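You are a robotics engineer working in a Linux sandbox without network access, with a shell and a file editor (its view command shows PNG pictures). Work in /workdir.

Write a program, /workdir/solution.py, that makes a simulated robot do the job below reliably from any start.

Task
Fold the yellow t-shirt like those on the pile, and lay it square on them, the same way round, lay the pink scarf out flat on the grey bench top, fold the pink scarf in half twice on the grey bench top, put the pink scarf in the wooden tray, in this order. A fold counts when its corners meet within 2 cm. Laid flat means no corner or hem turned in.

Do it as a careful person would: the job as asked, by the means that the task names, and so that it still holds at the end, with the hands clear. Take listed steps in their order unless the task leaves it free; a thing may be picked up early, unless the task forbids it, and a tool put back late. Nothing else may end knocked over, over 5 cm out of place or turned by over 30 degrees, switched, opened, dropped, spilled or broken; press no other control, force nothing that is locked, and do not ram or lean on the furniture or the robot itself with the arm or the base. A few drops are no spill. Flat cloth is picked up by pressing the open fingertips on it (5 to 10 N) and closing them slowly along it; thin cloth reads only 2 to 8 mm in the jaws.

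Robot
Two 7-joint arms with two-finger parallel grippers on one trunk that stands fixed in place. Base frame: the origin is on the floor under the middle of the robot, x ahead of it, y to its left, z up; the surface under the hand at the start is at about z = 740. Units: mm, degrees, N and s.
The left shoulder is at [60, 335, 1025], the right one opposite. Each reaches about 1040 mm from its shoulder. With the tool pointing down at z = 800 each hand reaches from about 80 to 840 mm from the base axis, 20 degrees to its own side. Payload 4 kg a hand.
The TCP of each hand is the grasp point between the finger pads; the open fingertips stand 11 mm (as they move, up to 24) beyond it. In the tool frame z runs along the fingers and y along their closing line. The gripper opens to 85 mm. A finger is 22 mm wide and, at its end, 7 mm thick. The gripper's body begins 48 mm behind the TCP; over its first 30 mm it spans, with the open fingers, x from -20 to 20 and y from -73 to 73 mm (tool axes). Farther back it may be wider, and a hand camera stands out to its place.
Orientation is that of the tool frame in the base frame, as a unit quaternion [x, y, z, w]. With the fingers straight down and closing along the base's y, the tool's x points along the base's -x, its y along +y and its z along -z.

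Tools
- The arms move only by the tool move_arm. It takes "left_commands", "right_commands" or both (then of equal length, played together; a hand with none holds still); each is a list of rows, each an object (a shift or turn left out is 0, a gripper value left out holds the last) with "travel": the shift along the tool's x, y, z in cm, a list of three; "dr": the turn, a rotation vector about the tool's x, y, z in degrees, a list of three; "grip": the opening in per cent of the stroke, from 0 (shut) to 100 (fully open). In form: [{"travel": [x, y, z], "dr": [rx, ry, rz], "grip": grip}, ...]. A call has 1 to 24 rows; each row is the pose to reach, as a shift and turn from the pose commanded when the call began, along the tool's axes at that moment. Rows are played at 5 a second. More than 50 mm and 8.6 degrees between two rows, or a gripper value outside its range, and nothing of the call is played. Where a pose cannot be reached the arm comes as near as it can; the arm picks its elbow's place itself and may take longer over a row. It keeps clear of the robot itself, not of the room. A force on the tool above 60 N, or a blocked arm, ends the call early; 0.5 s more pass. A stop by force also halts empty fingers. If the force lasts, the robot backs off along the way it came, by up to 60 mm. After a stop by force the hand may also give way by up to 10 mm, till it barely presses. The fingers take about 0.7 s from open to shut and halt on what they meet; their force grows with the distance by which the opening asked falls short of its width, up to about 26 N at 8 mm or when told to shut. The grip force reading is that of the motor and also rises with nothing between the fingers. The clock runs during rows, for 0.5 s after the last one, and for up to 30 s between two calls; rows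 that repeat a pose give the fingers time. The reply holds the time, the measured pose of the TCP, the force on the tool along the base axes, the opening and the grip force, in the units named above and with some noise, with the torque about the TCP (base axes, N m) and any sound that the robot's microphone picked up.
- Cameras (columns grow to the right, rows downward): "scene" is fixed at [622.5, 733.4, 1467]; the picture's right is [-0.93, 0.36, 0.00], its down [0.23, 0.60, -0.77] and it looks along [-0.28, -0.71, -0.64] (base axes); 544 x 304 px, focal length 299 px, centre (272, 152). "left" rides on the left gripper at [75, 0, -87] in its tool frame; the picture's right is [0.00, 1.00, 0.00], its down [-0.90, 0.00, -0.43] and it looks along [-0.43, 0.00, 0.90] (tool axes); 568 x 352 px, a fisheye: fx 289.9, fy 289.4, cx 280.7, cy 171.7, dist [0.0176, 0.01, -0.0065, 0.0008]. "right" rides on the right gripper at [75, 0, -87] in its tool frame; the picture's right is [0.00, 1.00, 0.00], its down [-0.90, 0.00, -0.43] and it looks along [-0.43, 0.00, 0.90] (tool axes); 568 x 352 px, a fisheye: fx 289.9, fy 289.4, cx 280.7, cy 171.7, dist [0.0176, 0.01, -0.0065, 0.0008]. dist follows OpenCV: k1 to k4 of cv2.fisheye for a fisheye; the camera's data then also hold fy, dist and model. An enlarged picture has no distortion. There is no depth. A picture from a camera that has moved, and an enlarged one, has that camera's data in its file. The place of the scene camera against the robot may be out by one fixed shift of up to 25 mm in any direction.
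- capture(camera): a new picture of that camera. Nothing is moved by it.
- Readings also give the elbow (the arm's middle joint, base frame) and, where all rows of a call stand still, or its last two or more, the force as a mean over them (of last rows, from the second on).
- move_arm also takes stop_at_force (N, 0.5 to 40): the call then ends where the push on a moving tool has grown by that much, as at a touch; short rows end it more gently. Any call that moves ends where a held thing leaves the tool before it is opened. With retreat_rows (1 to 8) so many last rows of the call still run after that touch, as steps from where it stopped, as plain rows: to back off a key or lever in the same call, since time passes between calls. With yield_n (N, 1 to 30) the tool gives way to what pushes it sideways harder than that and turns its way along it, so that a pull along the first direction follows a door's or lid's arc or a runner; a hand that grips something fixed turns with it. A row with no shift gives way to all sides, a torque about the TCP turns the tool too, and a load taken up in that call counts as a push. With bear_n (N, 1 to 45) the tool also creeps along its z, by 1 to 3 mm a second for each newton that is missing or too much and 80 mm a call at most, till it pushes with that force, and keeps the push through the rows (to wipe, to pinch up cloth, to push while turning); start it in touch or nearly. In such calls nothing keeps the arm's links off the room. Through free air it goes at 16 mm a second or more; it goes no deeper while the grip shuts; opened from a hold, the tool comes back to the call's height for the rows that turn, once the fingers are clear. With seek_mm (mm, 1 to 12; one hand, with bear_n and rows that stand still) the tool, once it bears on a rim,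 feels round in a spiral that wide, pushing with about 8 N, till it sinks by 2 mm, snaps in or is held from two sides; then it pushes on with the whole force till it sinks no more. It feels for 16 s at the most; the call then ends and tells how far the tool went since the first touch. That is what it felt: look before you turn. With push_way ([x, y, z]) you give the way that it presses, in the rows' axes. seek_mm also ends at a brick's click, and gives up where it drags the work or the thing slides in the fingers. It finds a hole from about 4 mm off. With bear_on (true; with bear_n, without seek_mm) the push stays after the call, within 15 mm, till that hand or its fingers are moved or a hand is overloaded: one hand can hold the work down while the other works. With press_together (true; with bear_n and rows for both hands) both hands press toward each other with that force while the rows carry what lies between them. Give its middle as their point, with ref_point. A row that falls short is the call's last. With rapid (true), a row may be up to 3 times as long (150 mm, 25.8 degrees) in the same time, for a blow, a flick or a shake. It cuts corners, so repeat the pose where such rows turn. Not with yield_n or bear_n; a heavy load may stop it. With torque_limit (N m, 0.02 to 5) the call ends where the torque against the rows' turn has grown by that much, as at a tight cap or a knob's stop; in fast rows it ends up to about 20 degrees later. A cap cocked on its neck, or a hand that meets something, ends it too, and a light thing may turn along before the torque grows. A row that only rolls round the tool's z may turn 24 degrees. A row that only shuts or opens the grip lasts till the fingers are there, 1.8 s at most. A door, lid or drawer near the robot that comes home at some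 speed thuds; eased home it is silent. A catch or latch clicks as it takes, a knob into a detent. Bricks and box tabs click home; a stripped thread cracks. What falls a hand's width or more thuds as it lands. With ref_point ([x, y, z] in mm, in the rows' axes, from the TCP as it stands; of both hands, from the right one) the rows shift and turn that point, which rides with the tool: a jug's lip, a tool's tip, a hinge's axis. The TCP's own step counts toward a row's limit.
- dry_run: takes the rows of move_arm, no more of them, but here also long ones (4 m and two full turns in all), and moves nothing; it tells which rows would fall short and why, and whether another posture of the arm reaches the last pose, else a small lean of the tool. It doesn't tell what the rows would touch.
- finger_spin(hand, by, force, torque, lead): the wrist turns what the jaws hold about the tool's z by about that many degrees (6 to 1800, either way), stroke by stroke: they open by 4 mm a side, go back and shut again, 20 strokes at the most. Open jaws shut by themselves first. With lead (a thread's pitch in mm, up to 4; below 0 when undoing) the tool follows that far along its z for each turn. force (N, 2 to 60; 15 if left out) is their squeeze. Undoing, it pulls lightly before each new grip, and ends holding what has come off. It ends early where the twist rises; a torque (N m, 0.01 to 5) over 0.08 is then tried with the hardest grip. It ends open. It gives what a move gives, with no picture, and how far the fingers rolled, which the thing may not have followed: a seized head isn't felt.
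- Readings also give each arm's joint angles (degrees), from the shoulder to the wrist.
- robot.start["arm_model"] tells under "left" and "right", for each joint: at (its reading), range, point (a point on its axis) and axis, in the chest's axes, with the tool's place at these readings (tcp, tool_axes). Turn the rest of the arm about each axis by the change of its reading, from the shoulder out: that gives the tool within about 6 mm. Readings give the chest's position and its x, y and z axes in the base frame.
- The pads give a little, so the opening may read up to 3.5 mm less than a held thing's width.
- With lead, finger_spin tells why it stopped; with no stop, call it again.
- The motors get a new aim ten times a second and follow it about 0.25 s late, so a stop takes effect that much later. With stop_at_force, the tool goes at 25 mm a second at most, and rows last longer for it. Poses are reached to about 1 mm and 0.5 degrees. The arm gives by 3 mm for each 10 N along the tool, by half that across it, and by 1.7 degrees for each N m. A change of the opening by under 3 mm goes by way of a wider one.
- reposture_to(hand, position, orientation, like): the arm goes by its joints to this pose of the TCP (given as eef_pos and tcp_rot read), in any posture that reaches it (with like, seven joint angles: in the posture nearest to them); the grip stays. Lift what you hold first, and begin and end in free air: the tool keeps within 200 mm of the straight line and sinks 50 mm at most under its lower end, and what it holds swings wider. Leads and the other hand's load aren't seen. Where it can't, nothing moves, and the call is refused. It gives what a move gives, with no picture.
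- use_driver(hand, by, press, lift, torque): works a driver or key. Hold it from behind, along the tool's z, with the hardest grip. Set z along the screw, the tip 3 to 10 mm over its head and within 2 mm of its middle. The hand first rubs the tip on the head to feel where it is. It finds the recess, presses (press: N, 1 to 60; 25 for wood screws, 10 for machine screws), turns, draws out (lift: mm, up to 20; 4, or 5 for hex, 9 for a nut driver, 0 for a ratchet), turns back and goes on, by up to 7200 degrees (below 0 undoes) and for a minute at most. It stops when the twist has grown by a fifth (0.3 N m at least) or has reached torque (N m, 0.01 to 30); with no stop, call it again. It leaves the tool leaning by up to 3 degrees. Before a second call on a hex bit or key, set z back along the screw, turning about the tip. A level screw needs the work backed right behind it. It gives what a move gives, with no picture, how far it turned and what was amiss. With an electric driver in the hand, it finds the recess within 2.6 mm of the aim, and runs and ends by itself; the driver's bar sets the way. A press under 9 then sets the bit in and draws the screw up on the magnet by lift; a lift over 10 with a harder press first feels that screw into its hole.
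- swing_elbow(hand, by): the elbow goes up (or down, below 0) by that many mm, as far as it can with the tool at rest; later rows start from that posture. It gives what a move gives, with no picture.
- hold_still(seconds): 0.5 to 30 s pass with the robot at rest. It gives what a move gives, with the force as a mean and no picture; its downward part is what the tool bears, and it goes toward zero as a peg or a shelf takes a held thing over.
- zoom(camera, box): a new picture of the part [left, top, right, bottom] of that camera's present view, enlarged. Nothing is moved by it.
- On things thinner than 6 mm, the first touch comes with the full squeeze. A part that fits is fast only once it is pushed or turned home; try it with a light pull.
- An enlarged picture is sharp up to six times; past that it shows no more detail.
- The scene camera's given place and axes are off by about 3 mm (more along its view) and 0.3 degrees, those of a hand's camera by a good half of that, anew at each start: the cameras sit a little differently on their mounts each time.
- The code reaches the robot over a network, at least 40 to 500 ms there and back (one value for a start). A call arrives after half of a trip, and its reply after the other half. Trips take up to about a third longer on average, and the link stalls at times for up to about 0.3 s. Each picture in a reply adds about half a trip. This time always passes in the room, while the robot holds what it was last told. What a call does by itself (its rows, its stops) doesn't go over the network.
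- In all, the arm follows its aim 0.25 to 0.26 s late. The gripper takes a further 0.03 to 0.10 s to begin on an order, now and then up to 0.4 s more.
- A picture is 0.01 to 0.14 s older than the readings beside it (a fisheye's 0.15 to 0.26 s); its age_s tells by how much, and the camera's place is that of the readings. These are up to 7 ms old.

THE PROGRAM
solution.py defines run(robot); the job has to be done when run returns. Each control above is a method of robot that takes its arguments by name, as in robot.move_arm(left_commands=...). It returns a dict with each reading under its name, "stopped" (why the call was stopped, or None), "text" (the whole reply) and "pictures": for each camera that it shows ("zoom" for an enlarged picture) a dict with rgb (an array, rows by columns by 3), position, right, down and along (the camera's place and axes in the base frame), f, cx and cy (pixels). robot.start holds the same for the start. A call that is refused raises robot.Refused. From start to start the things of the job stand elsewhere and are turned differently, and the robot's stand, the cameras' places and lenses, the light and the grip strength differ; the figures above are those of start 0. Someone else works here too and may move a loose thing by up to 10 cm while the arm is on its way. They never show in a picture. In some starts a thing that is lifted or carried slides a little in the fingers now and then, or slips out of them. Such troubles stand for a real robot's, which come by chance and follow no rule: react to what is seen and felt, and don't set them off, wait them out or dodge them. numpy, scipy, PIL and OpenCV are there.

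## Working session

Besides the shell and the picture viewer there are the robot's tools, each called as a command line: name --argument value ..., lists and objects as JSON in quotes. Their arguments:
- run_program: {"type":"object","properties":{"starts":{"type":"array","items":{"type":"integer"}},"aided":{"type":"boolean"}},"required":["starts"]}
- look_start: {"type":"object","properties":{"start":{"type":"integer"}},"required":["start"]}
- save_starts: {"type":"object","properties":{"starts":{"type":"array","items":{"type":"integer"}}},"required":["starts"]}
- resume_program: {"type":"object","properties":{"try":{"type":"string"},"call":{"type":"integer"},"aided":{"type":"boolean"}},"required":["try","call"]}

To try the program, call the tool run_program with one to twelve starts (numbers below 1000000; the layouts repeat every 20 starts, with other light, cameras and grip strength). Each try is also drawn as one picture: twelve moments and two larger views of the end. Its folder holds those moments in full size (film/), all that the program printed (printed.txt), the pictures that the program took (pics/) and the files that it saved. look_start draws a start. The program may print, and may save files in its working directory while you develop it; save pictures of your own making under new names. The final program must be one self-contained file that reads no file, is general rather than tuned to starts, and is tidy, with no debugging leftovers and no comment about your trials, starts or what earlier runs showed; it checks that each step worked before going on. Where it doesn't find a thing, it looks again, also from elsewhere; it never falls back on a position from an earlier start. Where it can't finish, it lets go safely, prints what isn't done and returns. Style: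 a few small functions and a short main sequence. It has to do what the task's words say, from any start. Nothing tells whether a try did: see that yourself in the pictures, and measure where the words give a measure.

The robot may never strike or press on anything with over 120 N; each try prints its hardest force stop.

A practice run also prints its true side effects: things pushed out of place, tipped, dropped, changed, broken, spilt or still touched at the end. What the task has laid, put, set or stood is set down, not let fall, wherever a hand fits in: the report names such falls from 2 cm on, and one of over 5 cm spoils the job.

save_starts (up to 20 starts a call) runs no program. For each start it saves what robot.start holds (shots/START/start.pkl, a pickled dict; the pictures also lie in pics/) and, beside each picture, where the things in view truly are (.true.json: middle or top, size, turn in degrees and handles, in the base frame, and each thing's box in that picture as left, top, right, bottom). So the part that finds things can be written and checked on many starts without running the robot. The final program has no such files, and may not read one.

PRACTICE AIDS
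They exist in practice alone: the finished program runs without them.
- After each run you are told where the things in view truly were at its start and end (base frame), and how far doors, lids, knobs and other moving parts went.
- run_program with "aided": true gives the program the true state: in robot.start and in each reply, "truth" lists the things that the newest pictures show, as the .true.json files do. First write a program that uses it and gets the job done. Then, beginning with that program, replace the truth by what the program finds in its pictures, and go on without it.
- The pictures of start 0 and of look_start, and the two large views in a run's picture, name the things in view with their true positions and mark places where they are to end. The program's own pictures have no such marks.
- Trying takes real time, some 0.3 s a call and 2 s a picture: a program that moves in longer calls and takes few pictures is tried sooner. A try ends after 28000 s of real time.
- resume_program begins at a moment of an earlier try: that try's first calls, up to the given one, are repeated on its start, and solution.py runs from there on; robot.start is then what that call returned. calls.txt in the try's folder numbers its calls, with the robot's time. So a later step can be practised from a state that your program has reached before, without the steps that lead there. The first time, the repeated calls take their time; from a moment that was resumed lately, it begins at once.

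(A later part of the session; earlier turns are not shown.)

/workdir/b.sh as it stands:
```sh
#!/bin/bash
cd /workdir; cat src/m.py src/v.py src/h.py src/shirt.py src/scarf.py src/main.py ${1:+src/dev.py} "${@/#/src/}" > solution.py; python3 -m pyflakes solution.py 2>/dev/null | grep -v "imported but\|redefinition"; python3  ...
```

```bash
cd /workdir; cat src/scarf.py; cat src/main.py
```

```text
# ---------------------------------------------------------------- the scarf

SCARF = 166 * np.array([[-1, 1], [-1, -1], [1, -1], [1, 1]])
TRAY_FLOOR, TRAY_RIM = 746.0, 768.0
OFF, SQUEEZE = 38, 18
SHORT = ((130, 146, 0), (65, 118, 6), (0, 76, 18), (-50, 35, 30), (-85, 12, 30))
LONG = ((190, 160, 0), (110, 122, 6), (-30, 105, 15), (-72, 48, 30), (-97, 12, 30))
GAP, INSET, LIFT, DRAW, STAY, HEMS_Z, TILT = 48, 20, 32, 30, 18, 8, 10


def slide(arms, hand, pose, to, turn):
    """Presses the fingertips on the cloth and draws it along the bench."""
    arms.move({hand: lowest_at(pose, BENCH + 110)}, step=FAST)
    arms.move({hand: lowest_at(pose, BENCH + 45)})
    press(arms, {hand: pose}, BENCH, 5)
    arms.move({hand: lowest_at(within_reach(hand, arms.at(hand, to, yaw=pose[3] + turn, lean=0)), BENCH - 1)}, step=25)


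def work_jaws(arms, hands, gaps, shift=None):
    """Takes the jaws through these openings with the fingertips at one height; a shift by hand keeps one finger still."""
    arms.move(*({h: arms.at(h, arms.pose[h][:2] + (shift[h] * gap / 2 if shift else 0),
                            arms.pose[h][2] + shortening(arms.pose[h][6]) - shortening(gap), gap=gap) for h in hands} for gap in gaps))


def jaws_at_hem(arms, hand, outline, corner, way, face):
    """The pose for pinching the hem a little way from a corner, anticlockwise (way 1) or clockwise (-1)."""
    i = (np.argmin(norm(outline - corner.xy, axis=1)) + 11 * way) % len(outline)
    hem = chords(outline, 8, 8)[i]
    return jaws(arms, hand, outline[i] + 18 * left_of(hem), bearing(hem), face)


def near_corner(outline, hand):
    return max(corners(outline), key=lambda corner: SIDE[hand] * corner.xy[1] - 0.5 * corner.xy[0])


def pinch_heap(arms, heap):
    """Slides the heap's near right corner off, which draws the near hem out, and pinches that hem."""
    corner = near_corner(heap, "right")
    hand, xy = HANDS[int(norm(corner.xy - SHOULDER["right"][:2]) < 720)], corner.xy - 46 * heading(corner.out)
    to = vec(xy[0] + 15, np.clip(xy[1] - 230, -380, 110))
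    arms.move({other(hand): aside(arms, other(hand), xy if hand == "right" else to)}, step=FAST)
    slide(arms, hand, jaws(arms, hand, xy, corner.out + 90, -SIDE[hand] * 70), to, -15)
    heap, _ = find(arms, "pink", to + [10, 130], 400)
    pinch(arms, {h: jaws_at_hem(arms, h, heap, near_corner(heap, h), SIDE[h], 0) for h in HANDS}, heap.mean(0))
    return 1


def pinch_best_hem(arms, outline, square):
    """Pinches a straight hem opposite a turned-in one; tells whether the scarf lies beyond it (1) or before it (-1)."""
    faults = np.array([misses(outline, np.linspace(square[i - 1], square[i], 5)).mean() for i in range(4)])
    i = np.argmin(faults - 0.5 * np.roll(faults, 2))
    inward = bearing(square[i] - square[i - 1]) + 90
    way = 1 if abs(wrap(inward - natural(square.mean(0)))) < 90 else -1
    ends = [min(corners(outline), key=lambda corner: norm(corner.xy - square[j])) for j in (i - 1, i)][::way]
    poses = {h: jaws_at_hem(arms, h, outline, end, way * SIDE[h], wrap(inward + 90 - 90 * way)) for h, end in zip(HANDS, ends)}
    pinch(arms, poses, outline.mean(0))
    return way


def lay_flat(arms, place, face, way):
    """Draws the hanging scarf out over the bench and lets go by spreading the fingertips on it, which smooths the pinches."""
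    carry(arms, abreast(arms, place, face, 60 * way, 350))
    arms.raise_elbows()
    width = stretch(arms, 300) - 3
    path = ((210, 335), (195, 290), (0, 100), (-120, 45), (-150, 30), (-148, 20))
    carry(arms, *(abreast(arms, place, face, ahead * way, z, width) for ahead, z in path))
    press(arms, dict(arms.pose), BENCH, 4)
    closing = {h: heading(arms.pose[h][3] + 90) for h in HANDS}
    work_jaws(arms, HANDS, range(8, 49, 8), {h: closing[h] * np.sign(closing[h] @ (arms.pose[h][:2] - place)) for h in HANDS})
    arms.move({h: arms.at(h, z=BENCH + 60) for h in HANDS})


def spread_scarf(arms, place, side, xy):
    """Lays the scarf out till no corner or hem is turned in, and gives its outline."""
    for lays in range(10):
        outline, _ = find(arms, "pink", xy, 460)
        share, middle, angle = fit(SCARF, outline)
        square = placed(SCARF, middle, angle)
        if share > 0.9 - lays / 100 and misses(outline, square).max() < 12.5:
            return outline
        way = pinch_best_hem(arms, outline, square) if share > 0.33 else pinch_heap(arms, outline)
        lay_flat(arms, place, natural(place) - 20 * side, way)
        xy = place
    raise Mishap("the scarf does not lie flat")


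def midline(outline, near, insets):
    """For each hand the point on the line that halves the cloth, so far inside its edge, and the bearing across that line."""
    middle, angle, _ = rectangle(outline, near)
    along, across = placed(outline - middle, 0, -angle).T
    points = {}
    for hand, inset in zip(HANDS, insets):
        out = (SIDE[hand] * across[abs(along) < 20]).max() - inset
        ends = along[abs(SIDE[hand] * across - out + 15) < 15]
        check(len(ends) and ends.min() < 0 < ends.max(), "the scarf lies askew")
        points[hand] = placed([(np.median(ends[ends > 0]) + np.median(ends[ends < 0])) / 2, SIDE[hand] * out], middle, angle)
    return points, angle


def fold_under(arms, place, face, width, path, tilt=0):
    """Lifts the scarf by the line between the hands till both halves hang, and lays them down together."""
    def tilted(poses, z):
        return {h: pose + vec(0, 0, SIDE[h] * tilt * min(z, 120) / 240, 0, 0, 0, 0) for h, pose in poses.items()}

    carry(arms, raised(arms, 40, width), raised(arms, 170, width), tilted(abreast(arms, place, face, path[0][0] + 5, 180, width), 180), step=30)
    arms.raise_elbows()
    carry(arms, *(tilted(abreast(arms, place, face, ahead, z, width, lean), z) for ahead, z, lean in path), step=30)
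    let_go(arms, face + 180)


def fold_once(arms, place, side, flat):
    face = natural(place) + 70 * side
    points, angle = midline(flat, face, (18, 18))
    pinch(arms, {h: jaws(arms, h, points[h], angle, angle - 90 * side) for h in HANDS}, flat.mean(0))
    fold_under(arms, place + [0, 40 * side], face, stretch(arms, span(arms) + 20), SHORT)
    return find(arms, "pink", place, 400)[0]


def shut_on_arch(arms, hand, pose):
    """Shuts the jaws on raised cloth, clear of what lies flat; opens them again if it bunches between them."""
    for retry in range(4):
        xy = pose[:2] + 3 * retry * unit((pose - arms.pose[other(hand)])[:2])
        arms.move(*({hand: vec(xy, BENCH + HEMS_Z, pose[3:6], gap)} for gap in (pose[6], pose[6], 0)), step=15)
        if arms.last[hand + "_width"] < 8:
            break


def fold_again(arms, place, side, half):
    """One hand pinches the crease and draws it away to raise an arch of both layers, on which the other hand shuts."""
    points, angle = midline(half, natural(half.mean(0)) - 20 * side, (18, INSET)[::side])
    at_hems, at_crease = HANDS[::side]
    away = -side * heading(angle + 90)
    crease = jaws(arms, at_crease, points[at_crease], angle, angle + 90 * SIDE[at_crease], gap=GAP)
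    waiting, hems = (jaws(arms, at_hems, points[at_hems] + by * away, angle, angle + 90 * SIDE[at_hems], gap=70) for by in (-30, DRAW))
    arms.move({at_crease: lowest_at(crease, BENCH + 110), at_hems: lowest_at(waiting, BENCH + 110)}, step=FAST)
    arms.raise_elbows()
    check(arms.move({at_crease: lowest_at(crease, BENCH + 40), at_hems: lowest_at(waiting, BENCH + 65)}), "the scarf is out of reach")
    press(arms, {at_crease: crease}, BENCH, 7)
    shut(arms, [at_crease])
    carry(arms, *({at_crease: arms.at(at_crease, crease[:2] + by * away, BENCH + z)} for by, z in ((0, LIFT), (DRAW, LIFT), (DRAW, STAY))),
          {at_hems: lowest_at(hems, BENCH + 55)}, step=15)
    shut_on_arch(arms, at_hems, hems)
    fold_under(arms, place, 0, span(arms) - 2, LONG, TILT * side)
    return find(arms, "pink", place, 300, hand="left")[0]


def square_corners(arms, side, packet):
    """Brings the four loose corners together by closing the jaws round them."""
    middle, face, _ = rectangle(packet)
    shut_corner = packet[np.argmin(packet @ heading(face + 45 * side))]
    diagonal = unit(middle - shut_corner)
    pose = jaws(arms, "left", shut_corner + (norm(packet - shut_corner, axis=1).max() - 4) * diagonal, bearing(diagonal) + 90, -20, gap=85)
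    arms.move({"left": lowest_at(pose, BENCH + 60)}, step=FAST)
    arms.raise_elbows()
    press(arms, {"left": pose}, BENCH, 4)
    work_jaws(arms, ["left"], [*np.linspace(85, SQUEEZE, 9)[1:], *[SQUEEZE] * 5, 32, 40])
    return find(arms, "pink", middle, 300, hand="left")[0]


def find_tray(arms, xy):
    """The rectangle round the tray, with the bearing of its right side."""
    for height in (480, 560, 420):
        tray = rectangle(find(arms, "brown", xy, height, hand="left", z=TRAY_RIM)[0], -90)
        if abs(tray[2] - 240).max() < 25:
            return tray
    raise Mishap("the tray is not to be seen")


def bring_beside_tray(arms, side, xy, tray_xy):
    """Slides the folded scarf along till its last crease faces the tray; gives the rectangles round both."""
    face = 0
    for _ in range(4):
        tray = find_tray(arms, tray_xy)
        middle, face, size = packet = rectangle(find(arms, "pink", xy, 300, hand="left")[0], face)
        xy, turn = placed([165 + size[0] / 2, 6 * side], *tray[:2]), tray[1] - face
        if norm(middle - xy) < 20 and abs(turn) < 15:
            return packet, tray
        slide(arms, "left", jaws(arms, "left", middle, face + 45, face - 45, gap=85), xy, turn)
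        face += turn
    raise Mishap("the scarf cannot be brought beside the tray")


def put_in_tray(arms, side, packet, tray):
    """Pinches the last crease, lifts it over the rim and lays the scarf down with the loose corners trailing."""
    middle, face, size = packet
    pinch(arms, {"left": jaws(arms, "left", placed([15 - size[0] / 2, -OFF * side], middle, face), face, 0, 2 * heading(face))}, middle, above=70)
    yaw = arms.pose["left"][3] + tray[1] - face
    path = ((138, 79), (62, 74), (2, 49), (-48, 26), (-68, 11))
    carry(arms, *({"left": arms.at("left", placed([ahead, (6 - OFF) * side], *tray[:2]), TRAY_FLOOR + z, yaw, 0)} for ahead, z in path), step=25)
    let_go(arms, tray[1] + 180, ["left"], 20)
    return find(arms, "pink", tray[0], 300, hand="left", z=TRAY_FLOOR + 4)[0]


def folded_to(outline, size, slack):
    """Whether a folded piece is no larger than it is when its corners meet, and not crumpled either."""
    excess = np.sort(rectangle(outline)[2]) - size
    return excess.min() > -12 and excess.sum() < slack


# ---------------------------------------------------------------- the job

TRIES = 3


def survey(arms, colour):
    """The outline of a thing, from the first pictures if they show it."""
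    seen = [TopView(arms.robot.start["pictures"][h], 0, BENCH + 25, 900).outline(colour) for h in HANDS]
    seen = [outline for outline in seen if outline is not None]
    return max(seen, key=lambda outline: cv2.contourArea(np.float32(outline))) if seen else find(arms, colour, (560, 0), 540)[0]


def shirt_to_pile(arms, place, xy, pile):
    fold_sides(arms, place, *spread_shirt(arms, place, xy))
    pile = folded_shirt(find(arms, "teal", pile, 440, z=PILE_TOP)[0])
    lay_on_pile(arms, find(arms, "yellow", place - [40, 0], 500)[0], pile)
    middle, neck, size = rectangle(find(arms, "yellow", pile[0], 440, z=PILE_TOP + 14)[0], pile[1])
    check(norm(middle - pile[0]) < 35 and abs(neck - pile[1]) < 15 and abs(size - pile[2]).max() < 55, "the t-shirt does not lie square on the pile")


def fold_scarf(arms, place, xy, tray):
    side = free_side(place)
    half = fold_once(arms, place, side, spread_scarf(arms, place, side, xy))
    check(folded_to(half, (170, 339), 12), "the corners do not meet after the first fold")
    packet = square_corners(arms, side, fold_again(arms, vec(575, min(tray[1] - 360, 60)), side, half))
    check(folded_to(packet, (172, 172), 11), "the corners do not meet after the second fold")
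    return packet.mean(0)


def scarf_to_tray(arms, side, xy, tray):
    packet, tray = bring_beside_tray(arms, side, xy, tray)
    packet = put_in_tray(arms, side, packet, tray)
    check(abs(placed(packet - tray[0], 0, -tray[1])).max() < 125, "the scarf is not inside the tray")
    check(folded_to(packet, (172, 172), 16), "the scarf lies in the tray, but its corners no longer meet")


def attempt(step, arms, place, xy, *more):
    """Does a step with the cloth that lies at xy; after a mishap sets the cloth down at the free place and begins again."""
    for _ in range(TRIES - 1):
        try:
            return step(arms, place, xy, *more)
        except (Mishap, arms.robot.Refused):
            set_down(arms, place)
            xy = place
    return step(arms, place, xy, *more)


def run(robot):
    arms, place = Arms(robot), vec(540, 0)
    to_do = ["fold the t-shirt and lay it on the pile", "lay the scarf flat and fold it twice", "put the folded scarf in the tray"]
    try:
        shirt, pile, scarf = (survey(arms, colour) for colour in ("yellow", "teal", "pink"))
        tray = find_tray(arms, (450, scarf[:, 1].mean()))[0]
        place = vec(540, np.clip(0, pile[:, 1].max() + 210, tray[1] - 335))
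        attempt(shirt_to_pile, arms, place, shirt.mean(0), pile.mean(0))
        to_do.pop(0)
        place = vec(552, np.clip(0, pile[:, 1].max() + 235, tray[1] - 402))
        packet = attempt(fold_scarf, arms, place, scarf.mean(0), tray)
        to_do.pop(0)
        scarf_to_tray(arms, free_side(place), packet, tray)
    except (Mishap, robot.Refused) as trouble:
        print(f"Not done: {'; '.join(to_do)} ({trouble}).")
        with contextlib.suppress(robot.Refused):
            set_down(arms, place)
```

```bash
cd /workdir; cat src/h.py; cat src/m.py
```

```text
# ---------------------------------------------------------------- handling cloth

FAST = 110.0


class Mishap(Exception):
    """A step did not work and has to be begun again."""


def check(good, otherwise):
    if not good:
        raise Mishap(otherwise)


def other(hand):
    return HANDS[hand == "left"]


def holds(arms, hand):
    return arms.pose[hand][6] == 0 and 0.8 < arms.last[hand + "_width"] < 22


def aside(arms, hand, xy):
    """The pose in which an idle hand waits while the other works at a place."""
    return arms.at(hand, (450, SIDE[hand] * np.clip(SIDE[hand] * xy[1] + 420, 120, 480)), 1040, 0, 0, 85)


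def look(arms, xy, height, hand=None, z=BENCH + 3):
    """Looks down on a place with one hand's camera; the other hand, if it is empty, moves out of the picture."""
    hand = hand or HANDS[int(xy[1] < 0)]
    goal, idle = {hand: arms.at(hand, (np.clip(xy[0] - 60, 400, 650), xy[1]), BENCH + height, 0, (15, 0), 85)}, other(hand)
    if not holds(arms, idle):
        goal[idle] = aside(arms, idle, xy)
    arms.move({h: arms.at(h, z=max(arms.pose[h][2], BENCH + 130)) for h in goal}, goal, goal, step=FAST)
    return TopView(arms.robot.zoom(camera=hand, box=[130, 0, 430, 260])["pictures"]["zoom"], xy[1], z)


def find(arms, colour, xy, height, whole=True, **options):
    """The outline of the thing of that colour, and the view of it. Looks again from elsewhere till it shows whole."""
    elsewhere = [(560, 0), (560, -450), (560, 450)]
    while True:
        view = look(arms, xy, height, **options)
        outline = view.outline(colour)
        if whole and outline is not None and not view.shows_all(outline):
            view = look(arms, outline.mean(0), min(height + 120, 560), **options)
            outline = view.outline(colour)
        if outline is not None:
            return outline, view
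        check(elsewhere, f"nothing {colour} is to be seen")
        xy, height = elsewhere.pop(0), 540


def jaws(arms, hand, xy, closing, yaw_near=None, lean=0, gap=45):
    """The pose with the open fingers over a place, closing along the given bearing."""
    yaw_near = SIDE[hand] * 15 if yaw_near is None else yaw_near
    pose = arms.at(hand, xy, BENCH, yaw_near + wrap(closing - 90 - yaw_near, 180), lean, gap)
    level = heading(pose[3]) * np.sign(heading(pose[3]) @ (xy - SHOULDER[hand][:2]))
    for _ in range(35):
        if norm(within_reach(hand, pose) - pose) > 0:
            pose[4:6] += level
    return within_reach(hand, pose)


def press(arms, poses, floor, force):
    """Lowers the fingertips till they bear on what lies there with about that force."""
    arms.move(*({h: lowest_at(p, floor + z) for h, p in poses.items()} for z in (20, 10, 5, 2, 2 - force / 2)), stop_at_force=20)
    check(all(arms.pose[h][2] < lowest_at(p, floor + 11)[2] for h, p in poses.items()), "something is in the way of the fingers")
    for _ in range(4):
        lacking = {h: force - arms.last[h + "_force"][2] for h in poses}
        if max(map(abs, lacking.values())) < 3:
            break
        arms.move({h: arms.at(h, z=arms.pose[h][2] - lacking[h] / 2.2) for h in poses})


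def shut(arms, hands):
    """Shuts the jaws along the cloth; two hands come together by the length that they gather from between them."""
    between = heading(facing(arms) + 90)
    shift = {h: vec(-SIDE[h] * (len(hands) - 1) * 0.4 * arms.pose[h][6] * abs(heading(arms.pose[h][3] + 90) @ between) * between,
                    shortening(arms.pose[h][6])) for h in hands}
    arms.move(*({h: vec(arms.pose[h][:3] + min(part, 1) * shift[h] + [0, 0, part], arms.pose[h][3:6], 0) for h in hands}
                for part in np.linspace(0.3, 2.1, 7)))


def pinch(arms, poses, inside, floor=BENCH, above=110):
    """Pinches the cloth up; a hand that comes up empty tries again nearer to a point inside."""
    empty = dict(poses)
    arms.move({h: lowest_at(p, floor + above) for h, p in poses.items()}, step=FAST)
    arms.raise_elbows()
    for _ in range(3):
        check(arms.move({h: lowest_at(empty[h], floor + 45) if h in empty else arms.at(h, z=floor + 12) for h in poses}), "the cloth is out of reach")
        press(arms, empty, floor, 7)
        shut(arms, empty)
        up = {h: arms.at(h, z=floor + 60) for h in poses}
        if not arms.move(up, step=25):
            arms.move(up, step=25)
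        empty = {h: vec(p[:2] + 7 * unit(inside - p[:2]), p[2:]) for h, p in {**poses, **empty}.items() if not holds(arms, h)}
        if not empty:
            return
    raise Mishap("the cloth cannot be pinched up")


def carry(arms, *goals, step=45.0):
    """Moves, and checks that the shut hands still hold the cloth."""
    arrived = arms.move(*goals, step=step)
    check(all(holds(arms, h) for h in HANDS if arms.pose[h][6] == 0), "the cloth slipped out of the fingers")
    check(arrived, "the arms could not carry the cloth all the way")


def let_go(arms, away, hands=HANDS, gap=30):
    """Opens the jaws a little while they draw off the cloth along a bearing."""
    arms.move(*({h: arms.at(h, arms.pose[h][:2] + off * heading(away), arms.pose[h][2] + up, gap=gap) for h in hands}
                for off, up in ((0.27 * gap, 3), (gap / 2, 6), (0.67 * gap, 12), (gap, 40), (gap, 80))))


def set_down(arms, place):
    """Lowers whatever the hands hold on to the free part of the bench and lets go of it."""
    holding = [h for h in HANDS if holds(arms, h)]
    for hand in set(HANDS) - set(holding):
        arms.move({hand: arms.at(hand, gap=60)}, {hand: arms.at(hand, z=max(arms.pose[hand][2], 1000), gap=60)},
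                  {hand: arms.at(hand, (450, place[1] + SIDE[hand] * 400), 1040, 0, 0, 60)})
    if holding:
        arms.move({h: arms.at(h, z=BENCH + 400) for h in holding})
        for ahead, height in ((-80, 480), (120, 15)):
            arms.move(abreast(arms, place, 0, ahead, height) if len(holding) == 2 else
                      {h: arms.at(h, place + [ahead, 0], BENCH + height, 0, 0) for h in holding})
        let_go(arms, 0, holding, 60)


def natural(xy):
    """The bearing that two hands side by side face most easily at a place."""
    return np.mean([bearing(xy - SHOULDER[h][:2]) for h in HANDS])


def free_side(place):
    """1 where two hands at a place can turn to the left more freely, else -1."""
    return 1 if place[1] < 0 else -1


def span(arms):
    return norm((arms.pose["left"] - arms.pose["right"])[:2])


def facing(arms):
    return wrap(bearing(arms.pose["left"] - arms.pose["right"]) - 90)


def abreast(arms, origin, face, ahead, height, width=None, lean=0):
    """Both hands side by side, facing and leaning along a bearing, so far ahead of a point and so high above the bench."""
    half, turn = (width or span(arms)) / 2 * heading(face + 90), wrap(face - facing(arms))
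    return {h: arms.at(h, origin + ahead * heading(face) + SIDE[h] * half, BENCH + height, arms.pose[h][3] + turn, lean * heading(face))
            for h in HANDS}


def raised(arms, height, width=None):
    return abreast(arms, (arms.pose["left"] + arms.pose["right"])[:2] / 2, facing(arms), 0, height, width)


def stretch(arms, most):
    """Draws the hands apart till the cloth between them is taut, and gives their distance."""
    arms.move(raised(arms, arms.pose["left"][2] - BENCH, most), step=8, stop_at_force=1.5)
    return span(arms)
import contextlib
import itertools
from collections import namedtuple

import cv2
import numpy as np
from scipy.ndimage import maximum_filter1d
from scipy.spatial import cKDTree
from scipy.spatial.transform import Rotation as Rot

HANDS = ("left", "right")
SIDE = {"left": 1, "right": -1}
SHOULDER = {"left": np.array([60.0, 335.0, 1025.0]), "right": np.array([60.0, -335.0, 1025.0])}
UPPER_ARM, FOREARM, HAND, FINGERTIP = 421.0, 314.0, 334.0, 24.0
BENCH = 740.0
DOWN = Rot.from_quat([1, 0, 0, 0])
norm = np.linalg.norm


# ---------------------------------------------------------------- geometry

def vec(*parts):
    return np.hstack(parts).astype(float)


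def unit(v):
    return np.asarray(v, float) / (norm(v) + 1e-9)


def left_of(v):
    return vec(-v[1], v[0])


def bearing(v):
    return np.degrees(np.arctan2(v[1], v[0]))


def heading(degrees):
    return vec(np.cos(np.radians(degrees)), np.sin(np.radians(degrees)))


def wrap(angle, period=360):
    return (angle + period / 2) % period - period / 2


# ---------------------------------------------------------------- moving

def attitude(pose):
    """A pose is x, y, z of the shut fingertips, yaw, the fingers' lean toward x and y, and the opening."""
    return Rot.from_rotvec([pose[5], -pose[4], 0], degrees=True) * Rot.from_euler("z", pose[3], degrees=True) * DOWN


def tcp(pose):
    return pose[:3] - attitude(pose).apply([0, 0, FINGERTIP])


def shortening(gap):
    """How far the fingertips draw back as they open."""
    return 13 * (max(gap - 14, 0) / 71) ** 2.15


def lowest_at(pose, z):
    """The pose, raised or lowered so that the lowest corner of the fingers is at height z."""
    wide = pose[6] / 2 + 7
    corners = attitude(pose).apply([[x, y, -shortening(pose[6])] for x in (-11, 11) for y in (-wide, wide)])
    return vec(pose[:2], z - corners[:, 2].min(), pose[3:])


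def within_reach(hand, pose):
    """The pose, with the fingers leaning as far as the arm needs to get there."""
    pose = pose.copy()
    out = unit((pose[:3] - SHOULDER[hand])[:2])
    for _ in range(85):
        along = attitude(pose).apply([0, 0, 1])
        wrist = pose[:3] - HAND * along - SHOULDER[hand]
        d = norm(wrist)
        if d < 262:
            pose[4:6] -= out
            continue
        if norm((wrist + SHOULDER[hand])[:2]) < 268:
            pose[4:6] -= unit(pose[:2])
            continue
        if d < UPPER_ARM + FOREARM - 18:
            slope = np.arcsin(wrist[2] / d) - np.arccos(np.clip((d * d + FOREARM**2 - UPPER_ARM**2) / (2 * d * FOREARM), -1, 1))
            if along @ vec(np.cos(slope) * unit(wrist[:2]), np.sin(slope)) > np.cos(np.radians(108)):
                break
        pose[4:6] += out
    return pose


class Arms:
    """Moves the hands through poses given in the base frame."""

    def __init__(self, robot):
        self.robot, self.last = robot, dict(robot.start)
        self.pose = {h: self.measured(h, -100 * SIDE[h] * np.sign(self.last[h + "_joint angles"][6])) for h in HANDS}
        for hand in HANDS:
            self.reposture(hand, self.at(hand, yaw=0))

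    def measured(self, hand, yaw_near):
        turn = Rot.from_quat(self.last[hand + "_tcp_rot"])
        along = turn.apply([0, 0, 1])
        lean = unit(along[:2]) * np.degrees(np.arccos(np.clip(-along[2], -1, 1)))
        yaw = bearing((Rot.from_rotvec([-lean[1], lean[0], 0], degrees=True) * turn).apply([1, 0, 0]))
        return vec(self.last[hand + "_eef_pos"] + FINGERTIP * along, yaw_near + wrap(yaw - yaw_near), lean, self.last[hand + "_width"])

    def at(self, hand, xy=None, z=None, yaw=None, lean=None, gap=None):
        pose = self.pose[hand].copy()
        for part, value in ((slice(0, 2), xy), (2, z), (3, yaw), (slice(4, 6), lean), (6, gap)):
            if value is not None:
                pose[part] = value
        return pose

    def rows(self, hand, poses):
        start, back = tcp(self.pose[hand]), attitude(self.pose[hand]).inv()
        return [{"travel": (back.apply(tcp(p) - start) / 10).tolist(), "dr": (back * attitude(p)).as_rotvec(degrees=True).tolist(),
                 "grip": float(np.clip(p[6] / 0.85, 0, 100))} for p in poses]

    def plan(self, goals, step, turn):
        """The goals, cut into steps that are short enough for a row each."""
        path = {h: [self.pose[h]] for goal in goals for h in goal}
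        for goal in goals:
            ends = {h: within_reach(h, goal[h]) if h in goal else path[h][-1] for h in path}
            fewest = max(int(max(norm((ends[h] - path[h][-1])[:3]) / step, norm((ends[h] - path[h][-1])[3:6]) / turn)) for h in path) + 1
            for n in range(fewest, fewest + 40):
                legs = {h: [within_reach(h, vec(p[:6], ends[h][6])) for p in np.linspace(path[h][-1], ends[h], n + 1)[1:]] for h in path}
                if all(np.degrees((attitude(a).inv() * attitude(b)).magnitude()) <= turn for h in path for a, b in zip(path[h][-1:] + legs[h], legs[h])):
                    break
            else:
                legs = {h: list(np.linspace(path[h][-1], ends[h], 2 * fewest + 1)[1:]) for h in path}
            for h in path:
                path[h] += legs[h]
        return [dict(zip(path, poses)) for poses in zip(*path.values())][1:]

    def elbow_inward(self, hand):
        wrist = self.pose[hand][:3] - attitude(self.pose[hand]).apply([0, 0, HAND]) - SHOULDER[hand]
        return -SIDE[hand] * (self.last[hand + "_elbow"] - SHOULDER[hand])[:2] @ left_of(unit(wrist[:2]))

    def reposture(self, hand, pose):
        """Goes to a pose in free air by the joints, to end with the elbow up and the joints far from their limits."""
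        out = bearing(pose[:2] - SHOULDER[hand][:2])
        like = vec(-SIDE[hand] * out, 20, 0, 85, 0, 80, SIDE[hand] * (out - pose[3]))
        with contextlib.suppress(self.robot.Refused):
            self.last.update(self.robot.reposture_to(hand=hand, position=tcp(pose).tolist(), orientation=attitude(pose).as_quat().tolist(), like=like.tolist()))
            self.pose[hand] = pose

    def raise_elbows(self, beyond=80):
        for hand in HANDS:
            if abs(self.last[hand + "_joint angles"][0]) > 130 and self.pose[hand][2] > BENCH + 100 and self.pose[hand][6] > 0:
                self.reposture(hand, self.pose[hand])
            if self.elbow_inward(hand) > beyond:
                self.last.update(self.robot.swing_elbow(hand=hand, by=float(self.elbow_inward(hand) ** 2 / 520)))

    def move(self, *goals, step=45.0, hitches=2, **options):
        """Goes through the goals, each a pose by hand, passing over a few steps that fall short. Tells whether it got to the end."""
        rapid = step > 46
        steps = self.plan(goals, step, 25 if rapid else 8.4)
        for first in range(0, len(steps), 24):
            part = steps[first:first + 24]
            commands = {h + "_commands": self.rows(h, [poses[h] for poses in part]) for h in part[0]}
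            self.last.update(self.robot.move_arm(**commands, **options, **({"rapid": True} if rapid else {})))
            if self.last["stopped"] or "out of reach" in self.last["text"]:
                break
            self.pose.update(part[-1])
        else:
            return True
        self.pose.update({h: vec(self.measured(h, pose[3])[:6], part[-1][h][6]) for h, pose in part[len(part) // 2].items()})
        if self.last["stopped"] or not hitches:
            return False
        self.raise_elbows(60)
        reached = first + np.argmin([sum(norm((pose - self.pose[h])[:6]) for h, pose in poses.items()) for poses in part])
        return self.move(*(steps[reached + 2:] or steps[-1:]), step=step, hitches=hitches - 1, **options)
```

```bash
cd /workdir; cat src/e27.py; echo ------; cat src/e26.py; echo ------; cat src/devs.py; echo -----; cat src/dev.py; echo ----; cat s.sh; cat src/stage.py; cat src/ed.py
```

```text
PEEK = True
def _run(robot):
    A = Arms(robot); o = find(A, 'pink', (552,-160), 400)[0]
    q = own(); m, a, _ = rectangle(o, -32); d = placed(q[:,:2]-m,0,-a)[:,0]
    near, far = np.flatnonzero(d<0), np.flatnonzero(d>0)
    ORDER[:] = [*sorted(near, key=lambda i:i not in TOPS), *sorted(far, key=lambda i:i in TOPS)]; rep('half', a, o)
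    o = fold_again(A, vec(575,-120), 1, o)
    if MORE:
        o = square_corners(A, 1, o); scarf_to_tray(A, 1, o.mean(0), vec(363,240))
MORE = False
------
K = START % 12
def shirt_to_pile(*a): pass
OFF = (38,48)[K%2]
LONG = (LONG, ((190,140,0),(140,105,6),(70,70,15),(-50,35,30),(-90,12,30)), ((190,146,0),(125,118,6),(-30,100,15),(-70,45,30),(-95,12,30)))[K%3]
VARIANT = (OFF, K%3); TRIES = 1
------
ORDER = []
def rep(n, f, o=None):
    if 'pink scarf' not in TRUTH: return print('>>', n, o is None or R0(rectangle(o,f)[2]))
    q = own(); d = placed(q[:,:2]-q[:,:2].mean(0), 0, -f); i = ORDER or [0,1,2,3]
    print('>>', n, '' if o is None else R0(rectangle(o,f)[2]), R0(d[i]), 'z', R0(q[i,2]-740), 'max %d'%max(norm(a-b) for a in d for b in d))
_fit = fit
def fit(shape, o):
    sc, org, ang = _fit(shape, o)
    if shape is SCARF:
        F = natural(org)-20*(1 if org[1]<30 else -1); Q = placed(SCARF, org, F+wrap(ang-F,90))
        print('flat %.2f'%sc, R0(misses(o,Q)), TRUTH.get('pink scarf',{}).get('lies_open',''))
    return sc, org, ang
_fo = fold_once
def fold_once(A, place, s, o):
    m, a, _ = rectangle(o, natural(place)+70*s); Q = placed(SCARF, m, a)
    if 'pink scarf' in TRUTH: ORDER[:] = [np.argmin(norm(own()[:,:2]-p,axis=1)) for p in Q[[3,0,1,2]]][::s]
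    o = _fo(A, place, s, o); rep('fold1', natural(place)+70*s, o); return o
def _after(name, label, face):
    f = globals()[name]
    def g(A, *a):
        o = f(A, *a); rep(label, face, o)
        if label == 'tray': T = a[2]; print('off', R0(placed(rectangle(o)[0]-T[0],0,-T[1])), round(rectangle(o,T[1])[1]-T[1]))
        return o
    globals()[name] = g
_after('fold_again','fold2',0); _after('square_corners','square',0); _after('put_in_tray','tray',-90)
def peek(A, n, hand, f=None):
    A.robot.zoom(camera=hand, box=[130,110,430,350]); rep(n, facing(A) if f is None else f)
_soa = shut_on_arch
def shut_on_arch(A, hand, pose):
    if PEEK: peek(A, 'arch', hand)
    _soa(A, hand, pose); log(A, 'work_jaws_shut')
    if PEEK: peek(A, 'shut', hand)
_carry = carry
def carry(A, *g, **k):
    _carry(A, *g, **k)
    if PEEK and span(A) < 160 and A.pose['left'][2] > 890: side(A, A.pose['left'][:3]-[0,60,70]); rep('hung', facing(A))
PEEK = False
class Mishap(Exception):
    def __init__(s, m): super().__init__(m); print('MISHAP', m)
_run = run
def run(robot):
    print(time.ctime(), 'variant', VARIANT); _run(Spy(robot)); print(time.ctime())
_find = find
def find(A, *a, **k):
    if A.last['clock'] > LIMIT: raise SystemExit
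    return _find(A, *a, **k)
LIMIT = 1e9; VARIANT = ''
-----


import pickle, os, json, glob, builtins, time, sys, traceback
T0 = time.time()
START = int(os.getcwd().split('start')[1].split('_')[0]) if 'start' in os.getcwd() else 0
def print(*a, **k):
    with open('log.txt','a') as f: builtins.print(*a, file=f)
def log(A, n, hands=HANDS, joints=False):
    L = A.last
    M = {h: A.measured(h, A.pose[h][3]) for h in hands}
    print('%-9s %.0f/%.1f'%(n, time.time()-T0, L['clock']), *[f"| {h[0]} {np.round(M[h][:6]).astype(int).tolist()} e{norm((M[h]-A.pose[h])[:3]):.0f} " + (f"q{np.round(L[h+'_joint angles']).astype(int).tolist()} ez{L[h+'_elbow'][2]:.0f}" if joints else f"F{np.round(L[h+'_force']).astype(int).tolist()} w{L[h+'_width']} el{A.elbow_inward(h):.0f} q{L[h+'_joint angles'][6]:.0f}") for h in hands])
TRUTH = {}
class Spy:
    def __init__(s, r): s.r = r; s.start = r.start; s.Refused = r.Refused; s.n = 0
    def __getattr__(s, name):
        def call(**k):
            r = getattr(s.r, name)(**k); s.n += 1
            if name in ('move_arm','swing_elbow','reposture_to'):
                extra=[l[:170] for l in r['text'].split('\n') if not l.startswith(('left_','right_','clock','chest','stops so')) and 'joints allow' not in l and 'as much as was asked' not in l and l.strip()]
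                if extra: print('   !', s.n, *extra)
            elif name in ('zoom','capture'):
                print('   pic', s.n, name, k.get('camera'))
                for t in r.get('truth',[]):
                    d = {k: t.get(k) for k in (('own_corners','neck','lies_open','top_z') if 'top_z' in t else ('centre','yaw') if 'tilt' in t else ()) if k in t}
                    if d and TRUTH.get(t['name']) != d: print('   truth', t['name'].replace('folded ','')[:4], str(d).replace('.0,',',').replace('.0]',']').replace("'",''))
                    if d: TRUTH[t['name']] = d
            return r
        return call
def side(A, p, half=45):
    if 'scene' not in A.robot.start.setdefault('pictures',{}): A.robot.start['pictures']['scene'] = A.robot.capture(camera='scene')['pictures']['scene']
    u,v = project(A.robot.start['pictures']['scene'], p); u=np.clip(u,half*1.6,543-half*1.6); v=np.clip(v,half,303-half)
    A.robot.zoom(camera='scene', box=[int(u-half*1.6),int(v-half),int(u+half*1.6),int(v+half)])
def own(): return np.array(TRUTH['pink scarf']['own_corners'], float)
def _wrap(name):
    f = globals()[name]
    def g(A, *a, **k):
        try: return f(A, *a, **k)
        finally: log(A, name, list(a[0]) if name in ('press','shut','pinch','carry') else HANDS)
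    globals()[name] = g
for _n in ('shut','pinch','carry','stretch','let_go'): _wrap(_n)
def _show(name, fmt):
    f = globals()[name]
    def g(*a, **k):
        r = f(*a, **k); print(name, fmt(r, *a)); return r
    globals()[name] = g
R0 = lambda x: str(np.round(x).astype(int).tolist()).replace(' ','')
_show('fit', lambda r,*a: '%.2f %s %d'%(r[0],R0(r[1]),r[2]))
_show('folded_shirt', lambda r,*a: ' '.join(map(R0,r)))
----
#!/bin/bash
date; for d in $(ls -d /workdir/runs/$1_start* | sort -V); do echo "== ${d##*start} $(head -1 $d/log.txt | cut -c33-) $(grep -h -E "^flat" $d/log.txt | tail -n +2 | cut -d' ' -f2,3 | tr '\n' ';')"; grep -h -E "^(>>|MISHAP|off|work_jaws_shut)" $d/log.txt | sed -E 's/^work_jaws_shut.* (F\[.*w[0-9.]+).*/  arch \1/' | cut -c1-120; grep -h '!' $d/log.txt | sed 's/hand out of reach, approached as far as the arm can//' | cut -c1-110 | head -2; done
"""stage.py RUN starts label[,label] cols: the picture taken just before each '>> label' line"""
exec(open('/workdir/src/tools.py').read())
run,starts,labels,cols=sys.argv[1:5]; ims=[];L=[]; W=1560//int(cols)
for d in dirs(run,starts):
    P=zooms(d); n=-1
    for line in open(d+'/log.txt'):
        if line.startswith('   pic') and 'scene' not in line: n+=1
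        if any(line.startswith(('>> '+l, l)) for l in labels.split(',')):
            c=load(P[n]); o=TopView(c,c['position'][1]).outline(os.environ.get('C','pink')); m=(o.max(0)+o.min(0))/2; h=np.ptp(o,axis=0).max()/2+15
            ims.append(cv2.resize(ortho(c,m[0]-h,m[0]+h,m[1]-h,m[1]+h,z=744,res=2*h/W),(W,W))); L.append(d.split('start')[1]+':'+line[:9].strip('> '))
mont(ims,'/workdir/v/m.png',int(cols),W,L)
def sub(f,a,b):
    s=open('/workdir/src/'+f).read(); assert s.count(a)==1,(f,a,s.count(a)); open('/workdir/src/'+f,'w').write(s.replace(a,b))
def cut(f,a,b,new):
    """replace from a up to (not including) b; b None = end"""
    s=open('/workdir/src/'+f).read(); i=s.index(a); j=s.index(b,i) if b else len(s); open('/workdir/src/'+f,'w').write(s[:i]+new+s[j:])
```

```bash
cd /workdir; cat src/v.py; cat src/shirt.py
```

```text
# ---------------------------------------------------------------- seeing

HUES = {"yellow": (41, 10, 0.53), "pink": (335, 22, 0.22), "teal": (183, 22, 0.4), "brown": (16, 14, 0.25)}
BENCH_X = (195, 985)
Corner = namedtuple("Corner", "xy out bend")


def project(camera, points):
    d = np.asarray(points, float) - camera["position"]
    x, y, z = d @ camera["right"], d @ camera["down"], d @ camera["along"]
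    if camera.get("model") == "fisheye":
        r = np.hypot(x, y) + 1e-9
        angle = np.arctan2(r, z)
        scale = angle * np.polyval([*camera["dist"][::-1], 1], angle**2) / r
    else:
        scale = 1 / np.maximum(z, 1e-3)
    return np.stack([camera["cx"] + camera["f"] * x * scale, camera["cy"] + camera.get("fy", camera["f"]) * y * scale], -1)


def disc(radius):
    return cv2.getStructuringElement(cv2.MORPH_ELLIPSE, (2 * radius + 1,) * 2)


class TopView:
    """A picture redrawn from above on a level plane, 1 mm to the pixel; columns run along x and rows along y."""

    def __init__(self, camera, y, z=BENCH + 3, span=420):
        self.origin = vec(BENCH_X[0], round(y) - span)
        ys, xs = np.mgrid[:2 * span, :BENCH_X[1] - BENCH_X[0]]
        where = project(camera, np.dstack([xs + self.origin[0], ys + self.origin[1], np.full(xs.shape, z)])).astype(np.float32)
        rgb = cv2.remap(np.asarray(camera["rgb"], np.float32), where, None, cv2.INTER_LINEAR)
        self.seen = rgb.max(2) > 0
        pale = rgb[(rgb.min(2) > 0.62 * rgb.max(2)) & (rgb.min(2) > 55)]
        self.rgb = rgb / (np.median(pale, 0) if len(pale) else np.float32(128))
        self.hue, self.saturation, self.value = cv2.split(cv2.cvtColor(cv2.GaussianBlur(self.rgb, (0, 0), 1), cv2.COLOR_RGB2HSV))

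    def coloured(self, colour):
        hue, spread, saturation = HUES[colour]
        return ((abs(wrap(self.hue - hue)) < spread) & (self.saturation > saturation) & (self.value > 0.2)).astype(np.uint8)

    def outline(self, colour):
        """The outline of the largest patch of that colour, in the base frame; None if there is none."""
        mask = cv2.morphologyEx(cv2.morphologyEx(self.coloured(colour), cv2.MORPH_CLOSE, disc(3)), cv2.MORPH_OPEN, disc(2))
        patch = max(cv2.findContours(mask, cv2.RETR_EXTERNAL, cv2.CHAIN_APPROX_NONE)[0], key=cv2.contourArea, default=None)
        return None if patch is None or cv2.contourArea(patch) < 5000 else evenly(cv2.approxPolyDP(patch, 1, True)[:, 0] + self.origin)

    def shows_all(self, outline):
        inner = cv2.erode(np.uint8(self.seen), disc(5), borderValue=0)
        return inner[tuple(np.int32(outline - self.origin).T[::-1])].all()

    def white_within(self, outline):
        """The area of white print inside an outline."""
        inner = cv2.erode(cv2.fillPoly(np.zeros(self.seen.shape, np.uint8), [np.int32(outline - self.origin)], 1), disc(8))
        return np.count_nonzero(inner & (self.saturation < 0.65 * np.median(self.saturation[inner > 0])))


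def rectangle(outline, near=0.0):
    """Middle, bearing (the side nearest to the given one) and size of the tightest rectangle round an outline."""
    middle, _, angle = cv2.minAreaRect(np.float32(outline))
    angle = near + wrap(angle - near, 90)
    return vec(middle), angle, vec(np.ptp(outline @ heading(angle)), np.ptp(outline @ heading(angle + 90)))


def folded_shirt(outline):
    """The rectangle round a folded shirt, with its bearing toward the neck: the end that fills it least."""
    middle, angle, size = rectangle(outline)
    angle += 90 * (size[1] > size[0])
    end = np.linspace([max(size), -0.8 * min(size)], [max(size), 0.8 * min(size)], 30) / 2
    return rectangle(outline, max(wrap(angle), wrap(angle + 180), key=lambda way: misses(outline, placed(end, middle, way)).mean()))


def misses(outline, points):
    return cKDTree(outline).query(points)[0]


def evenly(polygon):
    """Points every 3 mm along a polygon, anticlockwise."""
    ring = np.vstack([polygon, polygon[:1]])[::1 if cv2.contourArea(np.float32(polygon), True) > 0 else -1]
    run = vec(0, np.cumsum(norm(np.diff(ring, axis=0), axis=1)))
    return np.stack([np.interp(np.arange(0, run[-1], 3), run, axis) for axis in ring.T], 1)


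def chords(outline, back, ahead):
    d = np.roll(outline, -ahead, 0) - np.roll(outline, back, 0)
    return d / (norm(d, axis=1, keepdims=True) + 1e-9)


def corners(outline, least=40, legs=10):
    """Place, outward bearing and bend of each outer corner of an outline, the sharpest first."""
    before, after = bearing(chords(outline, legs, 0).T), bearing(chords(outline, 0, legs).T)
    bend = wrap(after - before)
    peaks = np.flatnonzero((bend == maximum_filter1d(bend, 2 * legs + 1, mode="wrap")) & (bend > least))
    found = []
    for i in peaks[np.argsort(-bend[peaks])]:
        out, near = before[i] + bend[i] / 2 - 90, np.roll(outline, legs // 2 - i, 0)[:legs + 1]
        found.append(Corner(near[np.argmax(near @ heading(out))], wrap(out), bend[i]))
    return found


def placed(points, origin, angle):
    return np.asarray(points, float) @ np.array([heading(angle), heading(angle + 90)]) + origin


def fit(polygon, outline):
    """Lays a polygon along as much of an outline as it can: the share of it that matches, its origin and its bearing."""
    shape, tangents = evenly(polygon), chords(outline, 2, 2)
    tree = cKDTree(np.hstack([outline, 14 * tangents]))
    best = (0, outline.mean(0), 0)
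    for seen, own in itertools.product(corners(outline)[:9], corners(shape, 70)):
        angle = seen.out - own.out
        origin = seen.xy - placed(own.xy, 0, angle)
        for slack in (45, 35, 25, 18, 14, 12, 12):
            points = placed(shape[::3], origin, angle)
            distance, i = tree.query(np.hstack([points, 14 * chords(points, 1, 1)]))
            weight, (tx, ty) = np.exp(-(distance / slack) ** 2), tangents[i].T
            rows = np.stack([-ty, tx, ((points - origin) * tangents[i]).sum(1) / 200], 1)
            errors = ((outline[i] - points) * rows[:, :2]).sum(1)
            change = np.linalg.solve(rows.T * weight @ rows + 0.3 * np.eye(3), rows.T * weight @ errors)
            origin, angle = origin + change[:2], angle + np.degrees(change[2] / 200)
        best = max(best, (weight.mean(), origin, wrap(angle)), key=lambda found: found[0])
    return best


# ---------------------------------------------------------------- the t-shirt

HALF_SHIRT = np.array([[0, 158], [255, 158], [252, 197], [328, 245], [396, 135], [438, 52], [420, 20]], float)
SHIRT = np.vstack([HALF_SHIRT, HALF_SHIRT[::-1] * [1, -1]])
HEMS, CUFFS = SHIRT[[0, -1]], SHIRT[[3, -4]]
BODY = np.array([(x, y) for x, y in evenly(SHIRT) if abs(y) < 130 or 30 < x < 230])
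PILE_TOP = 781.0


def jaws_at_tip(arms, hand, tip, depth):
    return jaws(arms, hand, tip.xy - depth * heading(tip.out), tip.out)


def tips_at(outline, points):
    """The corners of an outline that lie at two points, the left one first; None unless both show, side by side."""
    tips = [min(corners(outline), key=lambda tip: norm(tip.xy - point)) for point in points]
    if max(norm(tip.xy - point) for tip, point in zip(tips, points)) < 36 and abs(unit(tips[0].xy - tips[1].xy)[1]) > 0.25:
        return sorted(tips, key=lambda tip: -tip.xy[1])


def drape(arms, place, way, height, width, most):
    """Stretches the shirt between the hands and draws it out over the bench, away from the robot (way 1) or toward it (-1)."""
    start = abreast(arms, place, 0, 0, height, width)
    carry(arms, raised(arms, 170), {h: vec(p[:3], np.clip(p[3], -60, 60), p[4:]) for h, p in start.items()})
    width = stretch(arms, most) - 6
    path = ((-160, height), (-160, height - 60), (90, 115), (235, 45), (260, 6)) if way > 0 else ((280, height), (260, height - 60), (0, 120), (-195, 40), (-220, 5))
    carry(arms, *(abreast(arms, place, 0, ahead, z, width) for ahead, z in path))
    let_go(arms, 90 - 90 * way, gap=45)


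def unfurl(arms, place, outline, tip):
    """Draws the shirt out into a strip by one tip, takes its far end with the other hand and spreads it."""
    def right(x, y, height):
        return {"right": arms.at("right", place + [x, y], BENCH + height, 0, 0)}

    arms.move({"left": arms.at("left", (450, place[1] + 480), 1100, 0, 0)}, step=FAST)
    pinch(arms, {"right": jaws_at_tip(arms, "right", tip, 15)}, outline.mean(0), above=170)
    carry(arms, {"right": arms.at("right", z=BENCH + 330)}, right(30, 100, 520), right(30, -100, 240), right(60, -300, 80))
    outline, _ = find(arms, "yellow", place + [30, 100], 380, hand="left", whole=False)
    end = max(corners(outline), key=lambda corner: norm(corner.xy - arms.pose["right"][:2]))
    pinch(arms, {"left": jaws_at_tip(arms, "left", end, 15)}, outline.mean(0))
    drape(arms, place, 1, 410, span(arms) - 20, 540)


def spread_shirt(arms, place, xy):
    """Lays the shirt flat, print up and neck away from the robot; gives the middle of its hem and its bearing."""
    height = 400
    for _ in range(9):
        outline, view = find(arms, "yellow", xy, height)
        share, origin, angle = fit(SHIRT, outline)
        flat = misses(outline, placed(BODY, origin, angle)).max() < 30 and abs(angle) < 30
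        if flat and view.white_within(outline) > 600:
            return origin, angle
        hems, cuffs = (share > 0.38 and tips_at(outline, placed(pair, origin, angle)) for pair in (HEMS, CUFFS))
        if flat or not (hems or cuffs):
            unfurl(arms, place, outline, (hems or corners(outline))[0])
        else:
            pinch(arms, {h: jaws_at_tip(arms, h, tip, 20) for h, tip in zip(HANDS, hems or cuffs)}, outline.mean(0))
            drape(arms, place, *((-1, 465, 255, 330) if hems else (1, 400, 420, 520)))
        xy, height = place, 540
    raise Mishap("the t-shirt does not lie flat")


def fold_sides(arms, place, origin, angle):
    """Hangs the shirt from one fold line and lays it down forth and back, so that both sides end underneath."""
    side = free_side(place)
    line = placed([[15, 80 * side], [404, 80 * side]], origin, angle)
    pinch(arms, {h: jaws(arms, h, xy, angle + 90) for h, xy in zip(HANDS[::side], line)}, line.mean(0))
    width, centre, face = span(arms) + 3, place - [45, 0], 65 * side
    carry(arms, raised(arms, 120), abreast(arms, centre, face, 100, 335, width))
    arms.raise_elbows()
    path = ((-70, 158), (-208, 88), (-100, 107), (0, 72), (50, 30), (70, 6))
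    carry(arms, *(abreast(arms, centre, face, ahead, z, width) for ahead, z in path), step=30)
    let_go(arms, face)


def over_pile(arms, pile, ahead, height, width):
    """Both hands over the pile, drawn toward the left shoulder where the left arm would not reach so far."""
    middle, neck, _ = pile
    poses = abreast(arms, middle, neck, ahead, height, width)
    poses["left"][4:6] = 25 * heading(neck - 90)
    out = poses["left"][:3] - SHOULDER["left"]
    return {h: vec(p[:2] - max(norm(out) - 1035, 0) * unit(out[:2]), p[2:]) for h, p in poses.items()}


def lay_on_pile(arms, strip, pile):
    """Hangs the strip from its middle and lays it on the pile, the hem half under the neck half."""
    middle, neck, size = folded_shirt(strip)
    check(400 < size[0] < 480 and 150 < size[1] < 225, "the sides of the t-shirt are not folded in")
    along, across = placed(strip - middle, 0, -neck).T
    crease = size[0] / 2 - 230
    edges = across[abs(along - crease) < 20]
    left, right = placed([[crease, edges.max() - 27], [crease, edges.min() + 16]], middle, neck)
    pinch(arms, {"left": jaws(arms, "left", left, neck, neck - 90, 25 * heading(neck - 90)), "right": jaws(arms, "right", right, neck, neck - 90)}, middle, BENCH + 2)
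    width = span(arms)
    carry(arms, {h: arms.at(h, z=BENCH + 270) for h in HANDS}, over_pile(arms, pile, 132, 290, width))
    path = [over_pile(arms, pile, ahead, z, width) for ahead, z in ((127, 228), (72, 213), (-58, 85), (-93, 55))]
    carry(arms, *path[:-1], {h: lowest_at(within_reach(h, p), PILE_TOP + 12) for h, p in path[-1].items()}, step=30)
    let_go(arms, pile[1] + 180)
```

```bash
cd /workdir; sed -i '1i TOPS = (2, 3)' src/e27.py; ./b.sh devs.py e27.py
```

```text
(no output)
```

resume_program --try "031_start101" --call 53 --aided true

```text
start 101: the program ran to its end; ended at 153 s after 21 calls; force stops 0; side effects: none; picture: runs/032_start101/film.png
truly, at the start (base frame, mm): yellow t-shirt middle [622.0, -576.0, 774.0], its own corners (two of the hem, then the upper outer ends) [[559.0, -574.0, 742.0], [615.0, -574.0, 741.0], [656.0, -672.0, 741.0], [568.0, -494.0, 741.0]], the middle of its top edge [706.0, -592.0, 745.0], 20% lying open; pink scarf middle [643.0, 284.0, 757.0], its own corners [[676.0, 250.0, 741.0], [706.0, 364.0, 741.0], [545.0, 371.0, 741.0], [535.0, 169.0, 741.0]], 37% lying open; grey bench top top [598.0, -160.0, 740.0], turned 90.0 degrees; wooden tray top [363.0, 240.0, 746.0], turned -90.0 degrees; wooden tray middle [363.0, 240.0, 754.0], turned -90.0 degrees
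truly, at the end (base frame, mm): yellow t-shirt middle [622.0, -576.0, 774.0], its own corners (two of the hem, then the upper outer ends) [[559.0, -574.0, 742.0], [615.0, -574.0, 741.0], [656.0, -672.0, 741.0], [568.0, -494.0, 741.0]], the middle of its top edge [706.0, -592.0, 745.0], 20% lying open; pink scarf middle [532.0, -115.0, 743.0], its own corners [[606.0, -31.0, 743.0], [610.0, -33.0, 745.0], [610.0, -39.0, 746.0], [597.0, -29.0, 741.0]], 26% lying open; grey bench top top [598.0, -160.0, 740.0], turned 90.0 degrees; wooden tray top [363.0, 240.0, 746.0], turned -90.0 degrees; folded teal t-shirt middle [363.0, -580.0, 771.0], turned -93.0 degrees; folded green t-shirt middle [373.0, -580.0, 750.0], turned -95.0 degrees
```

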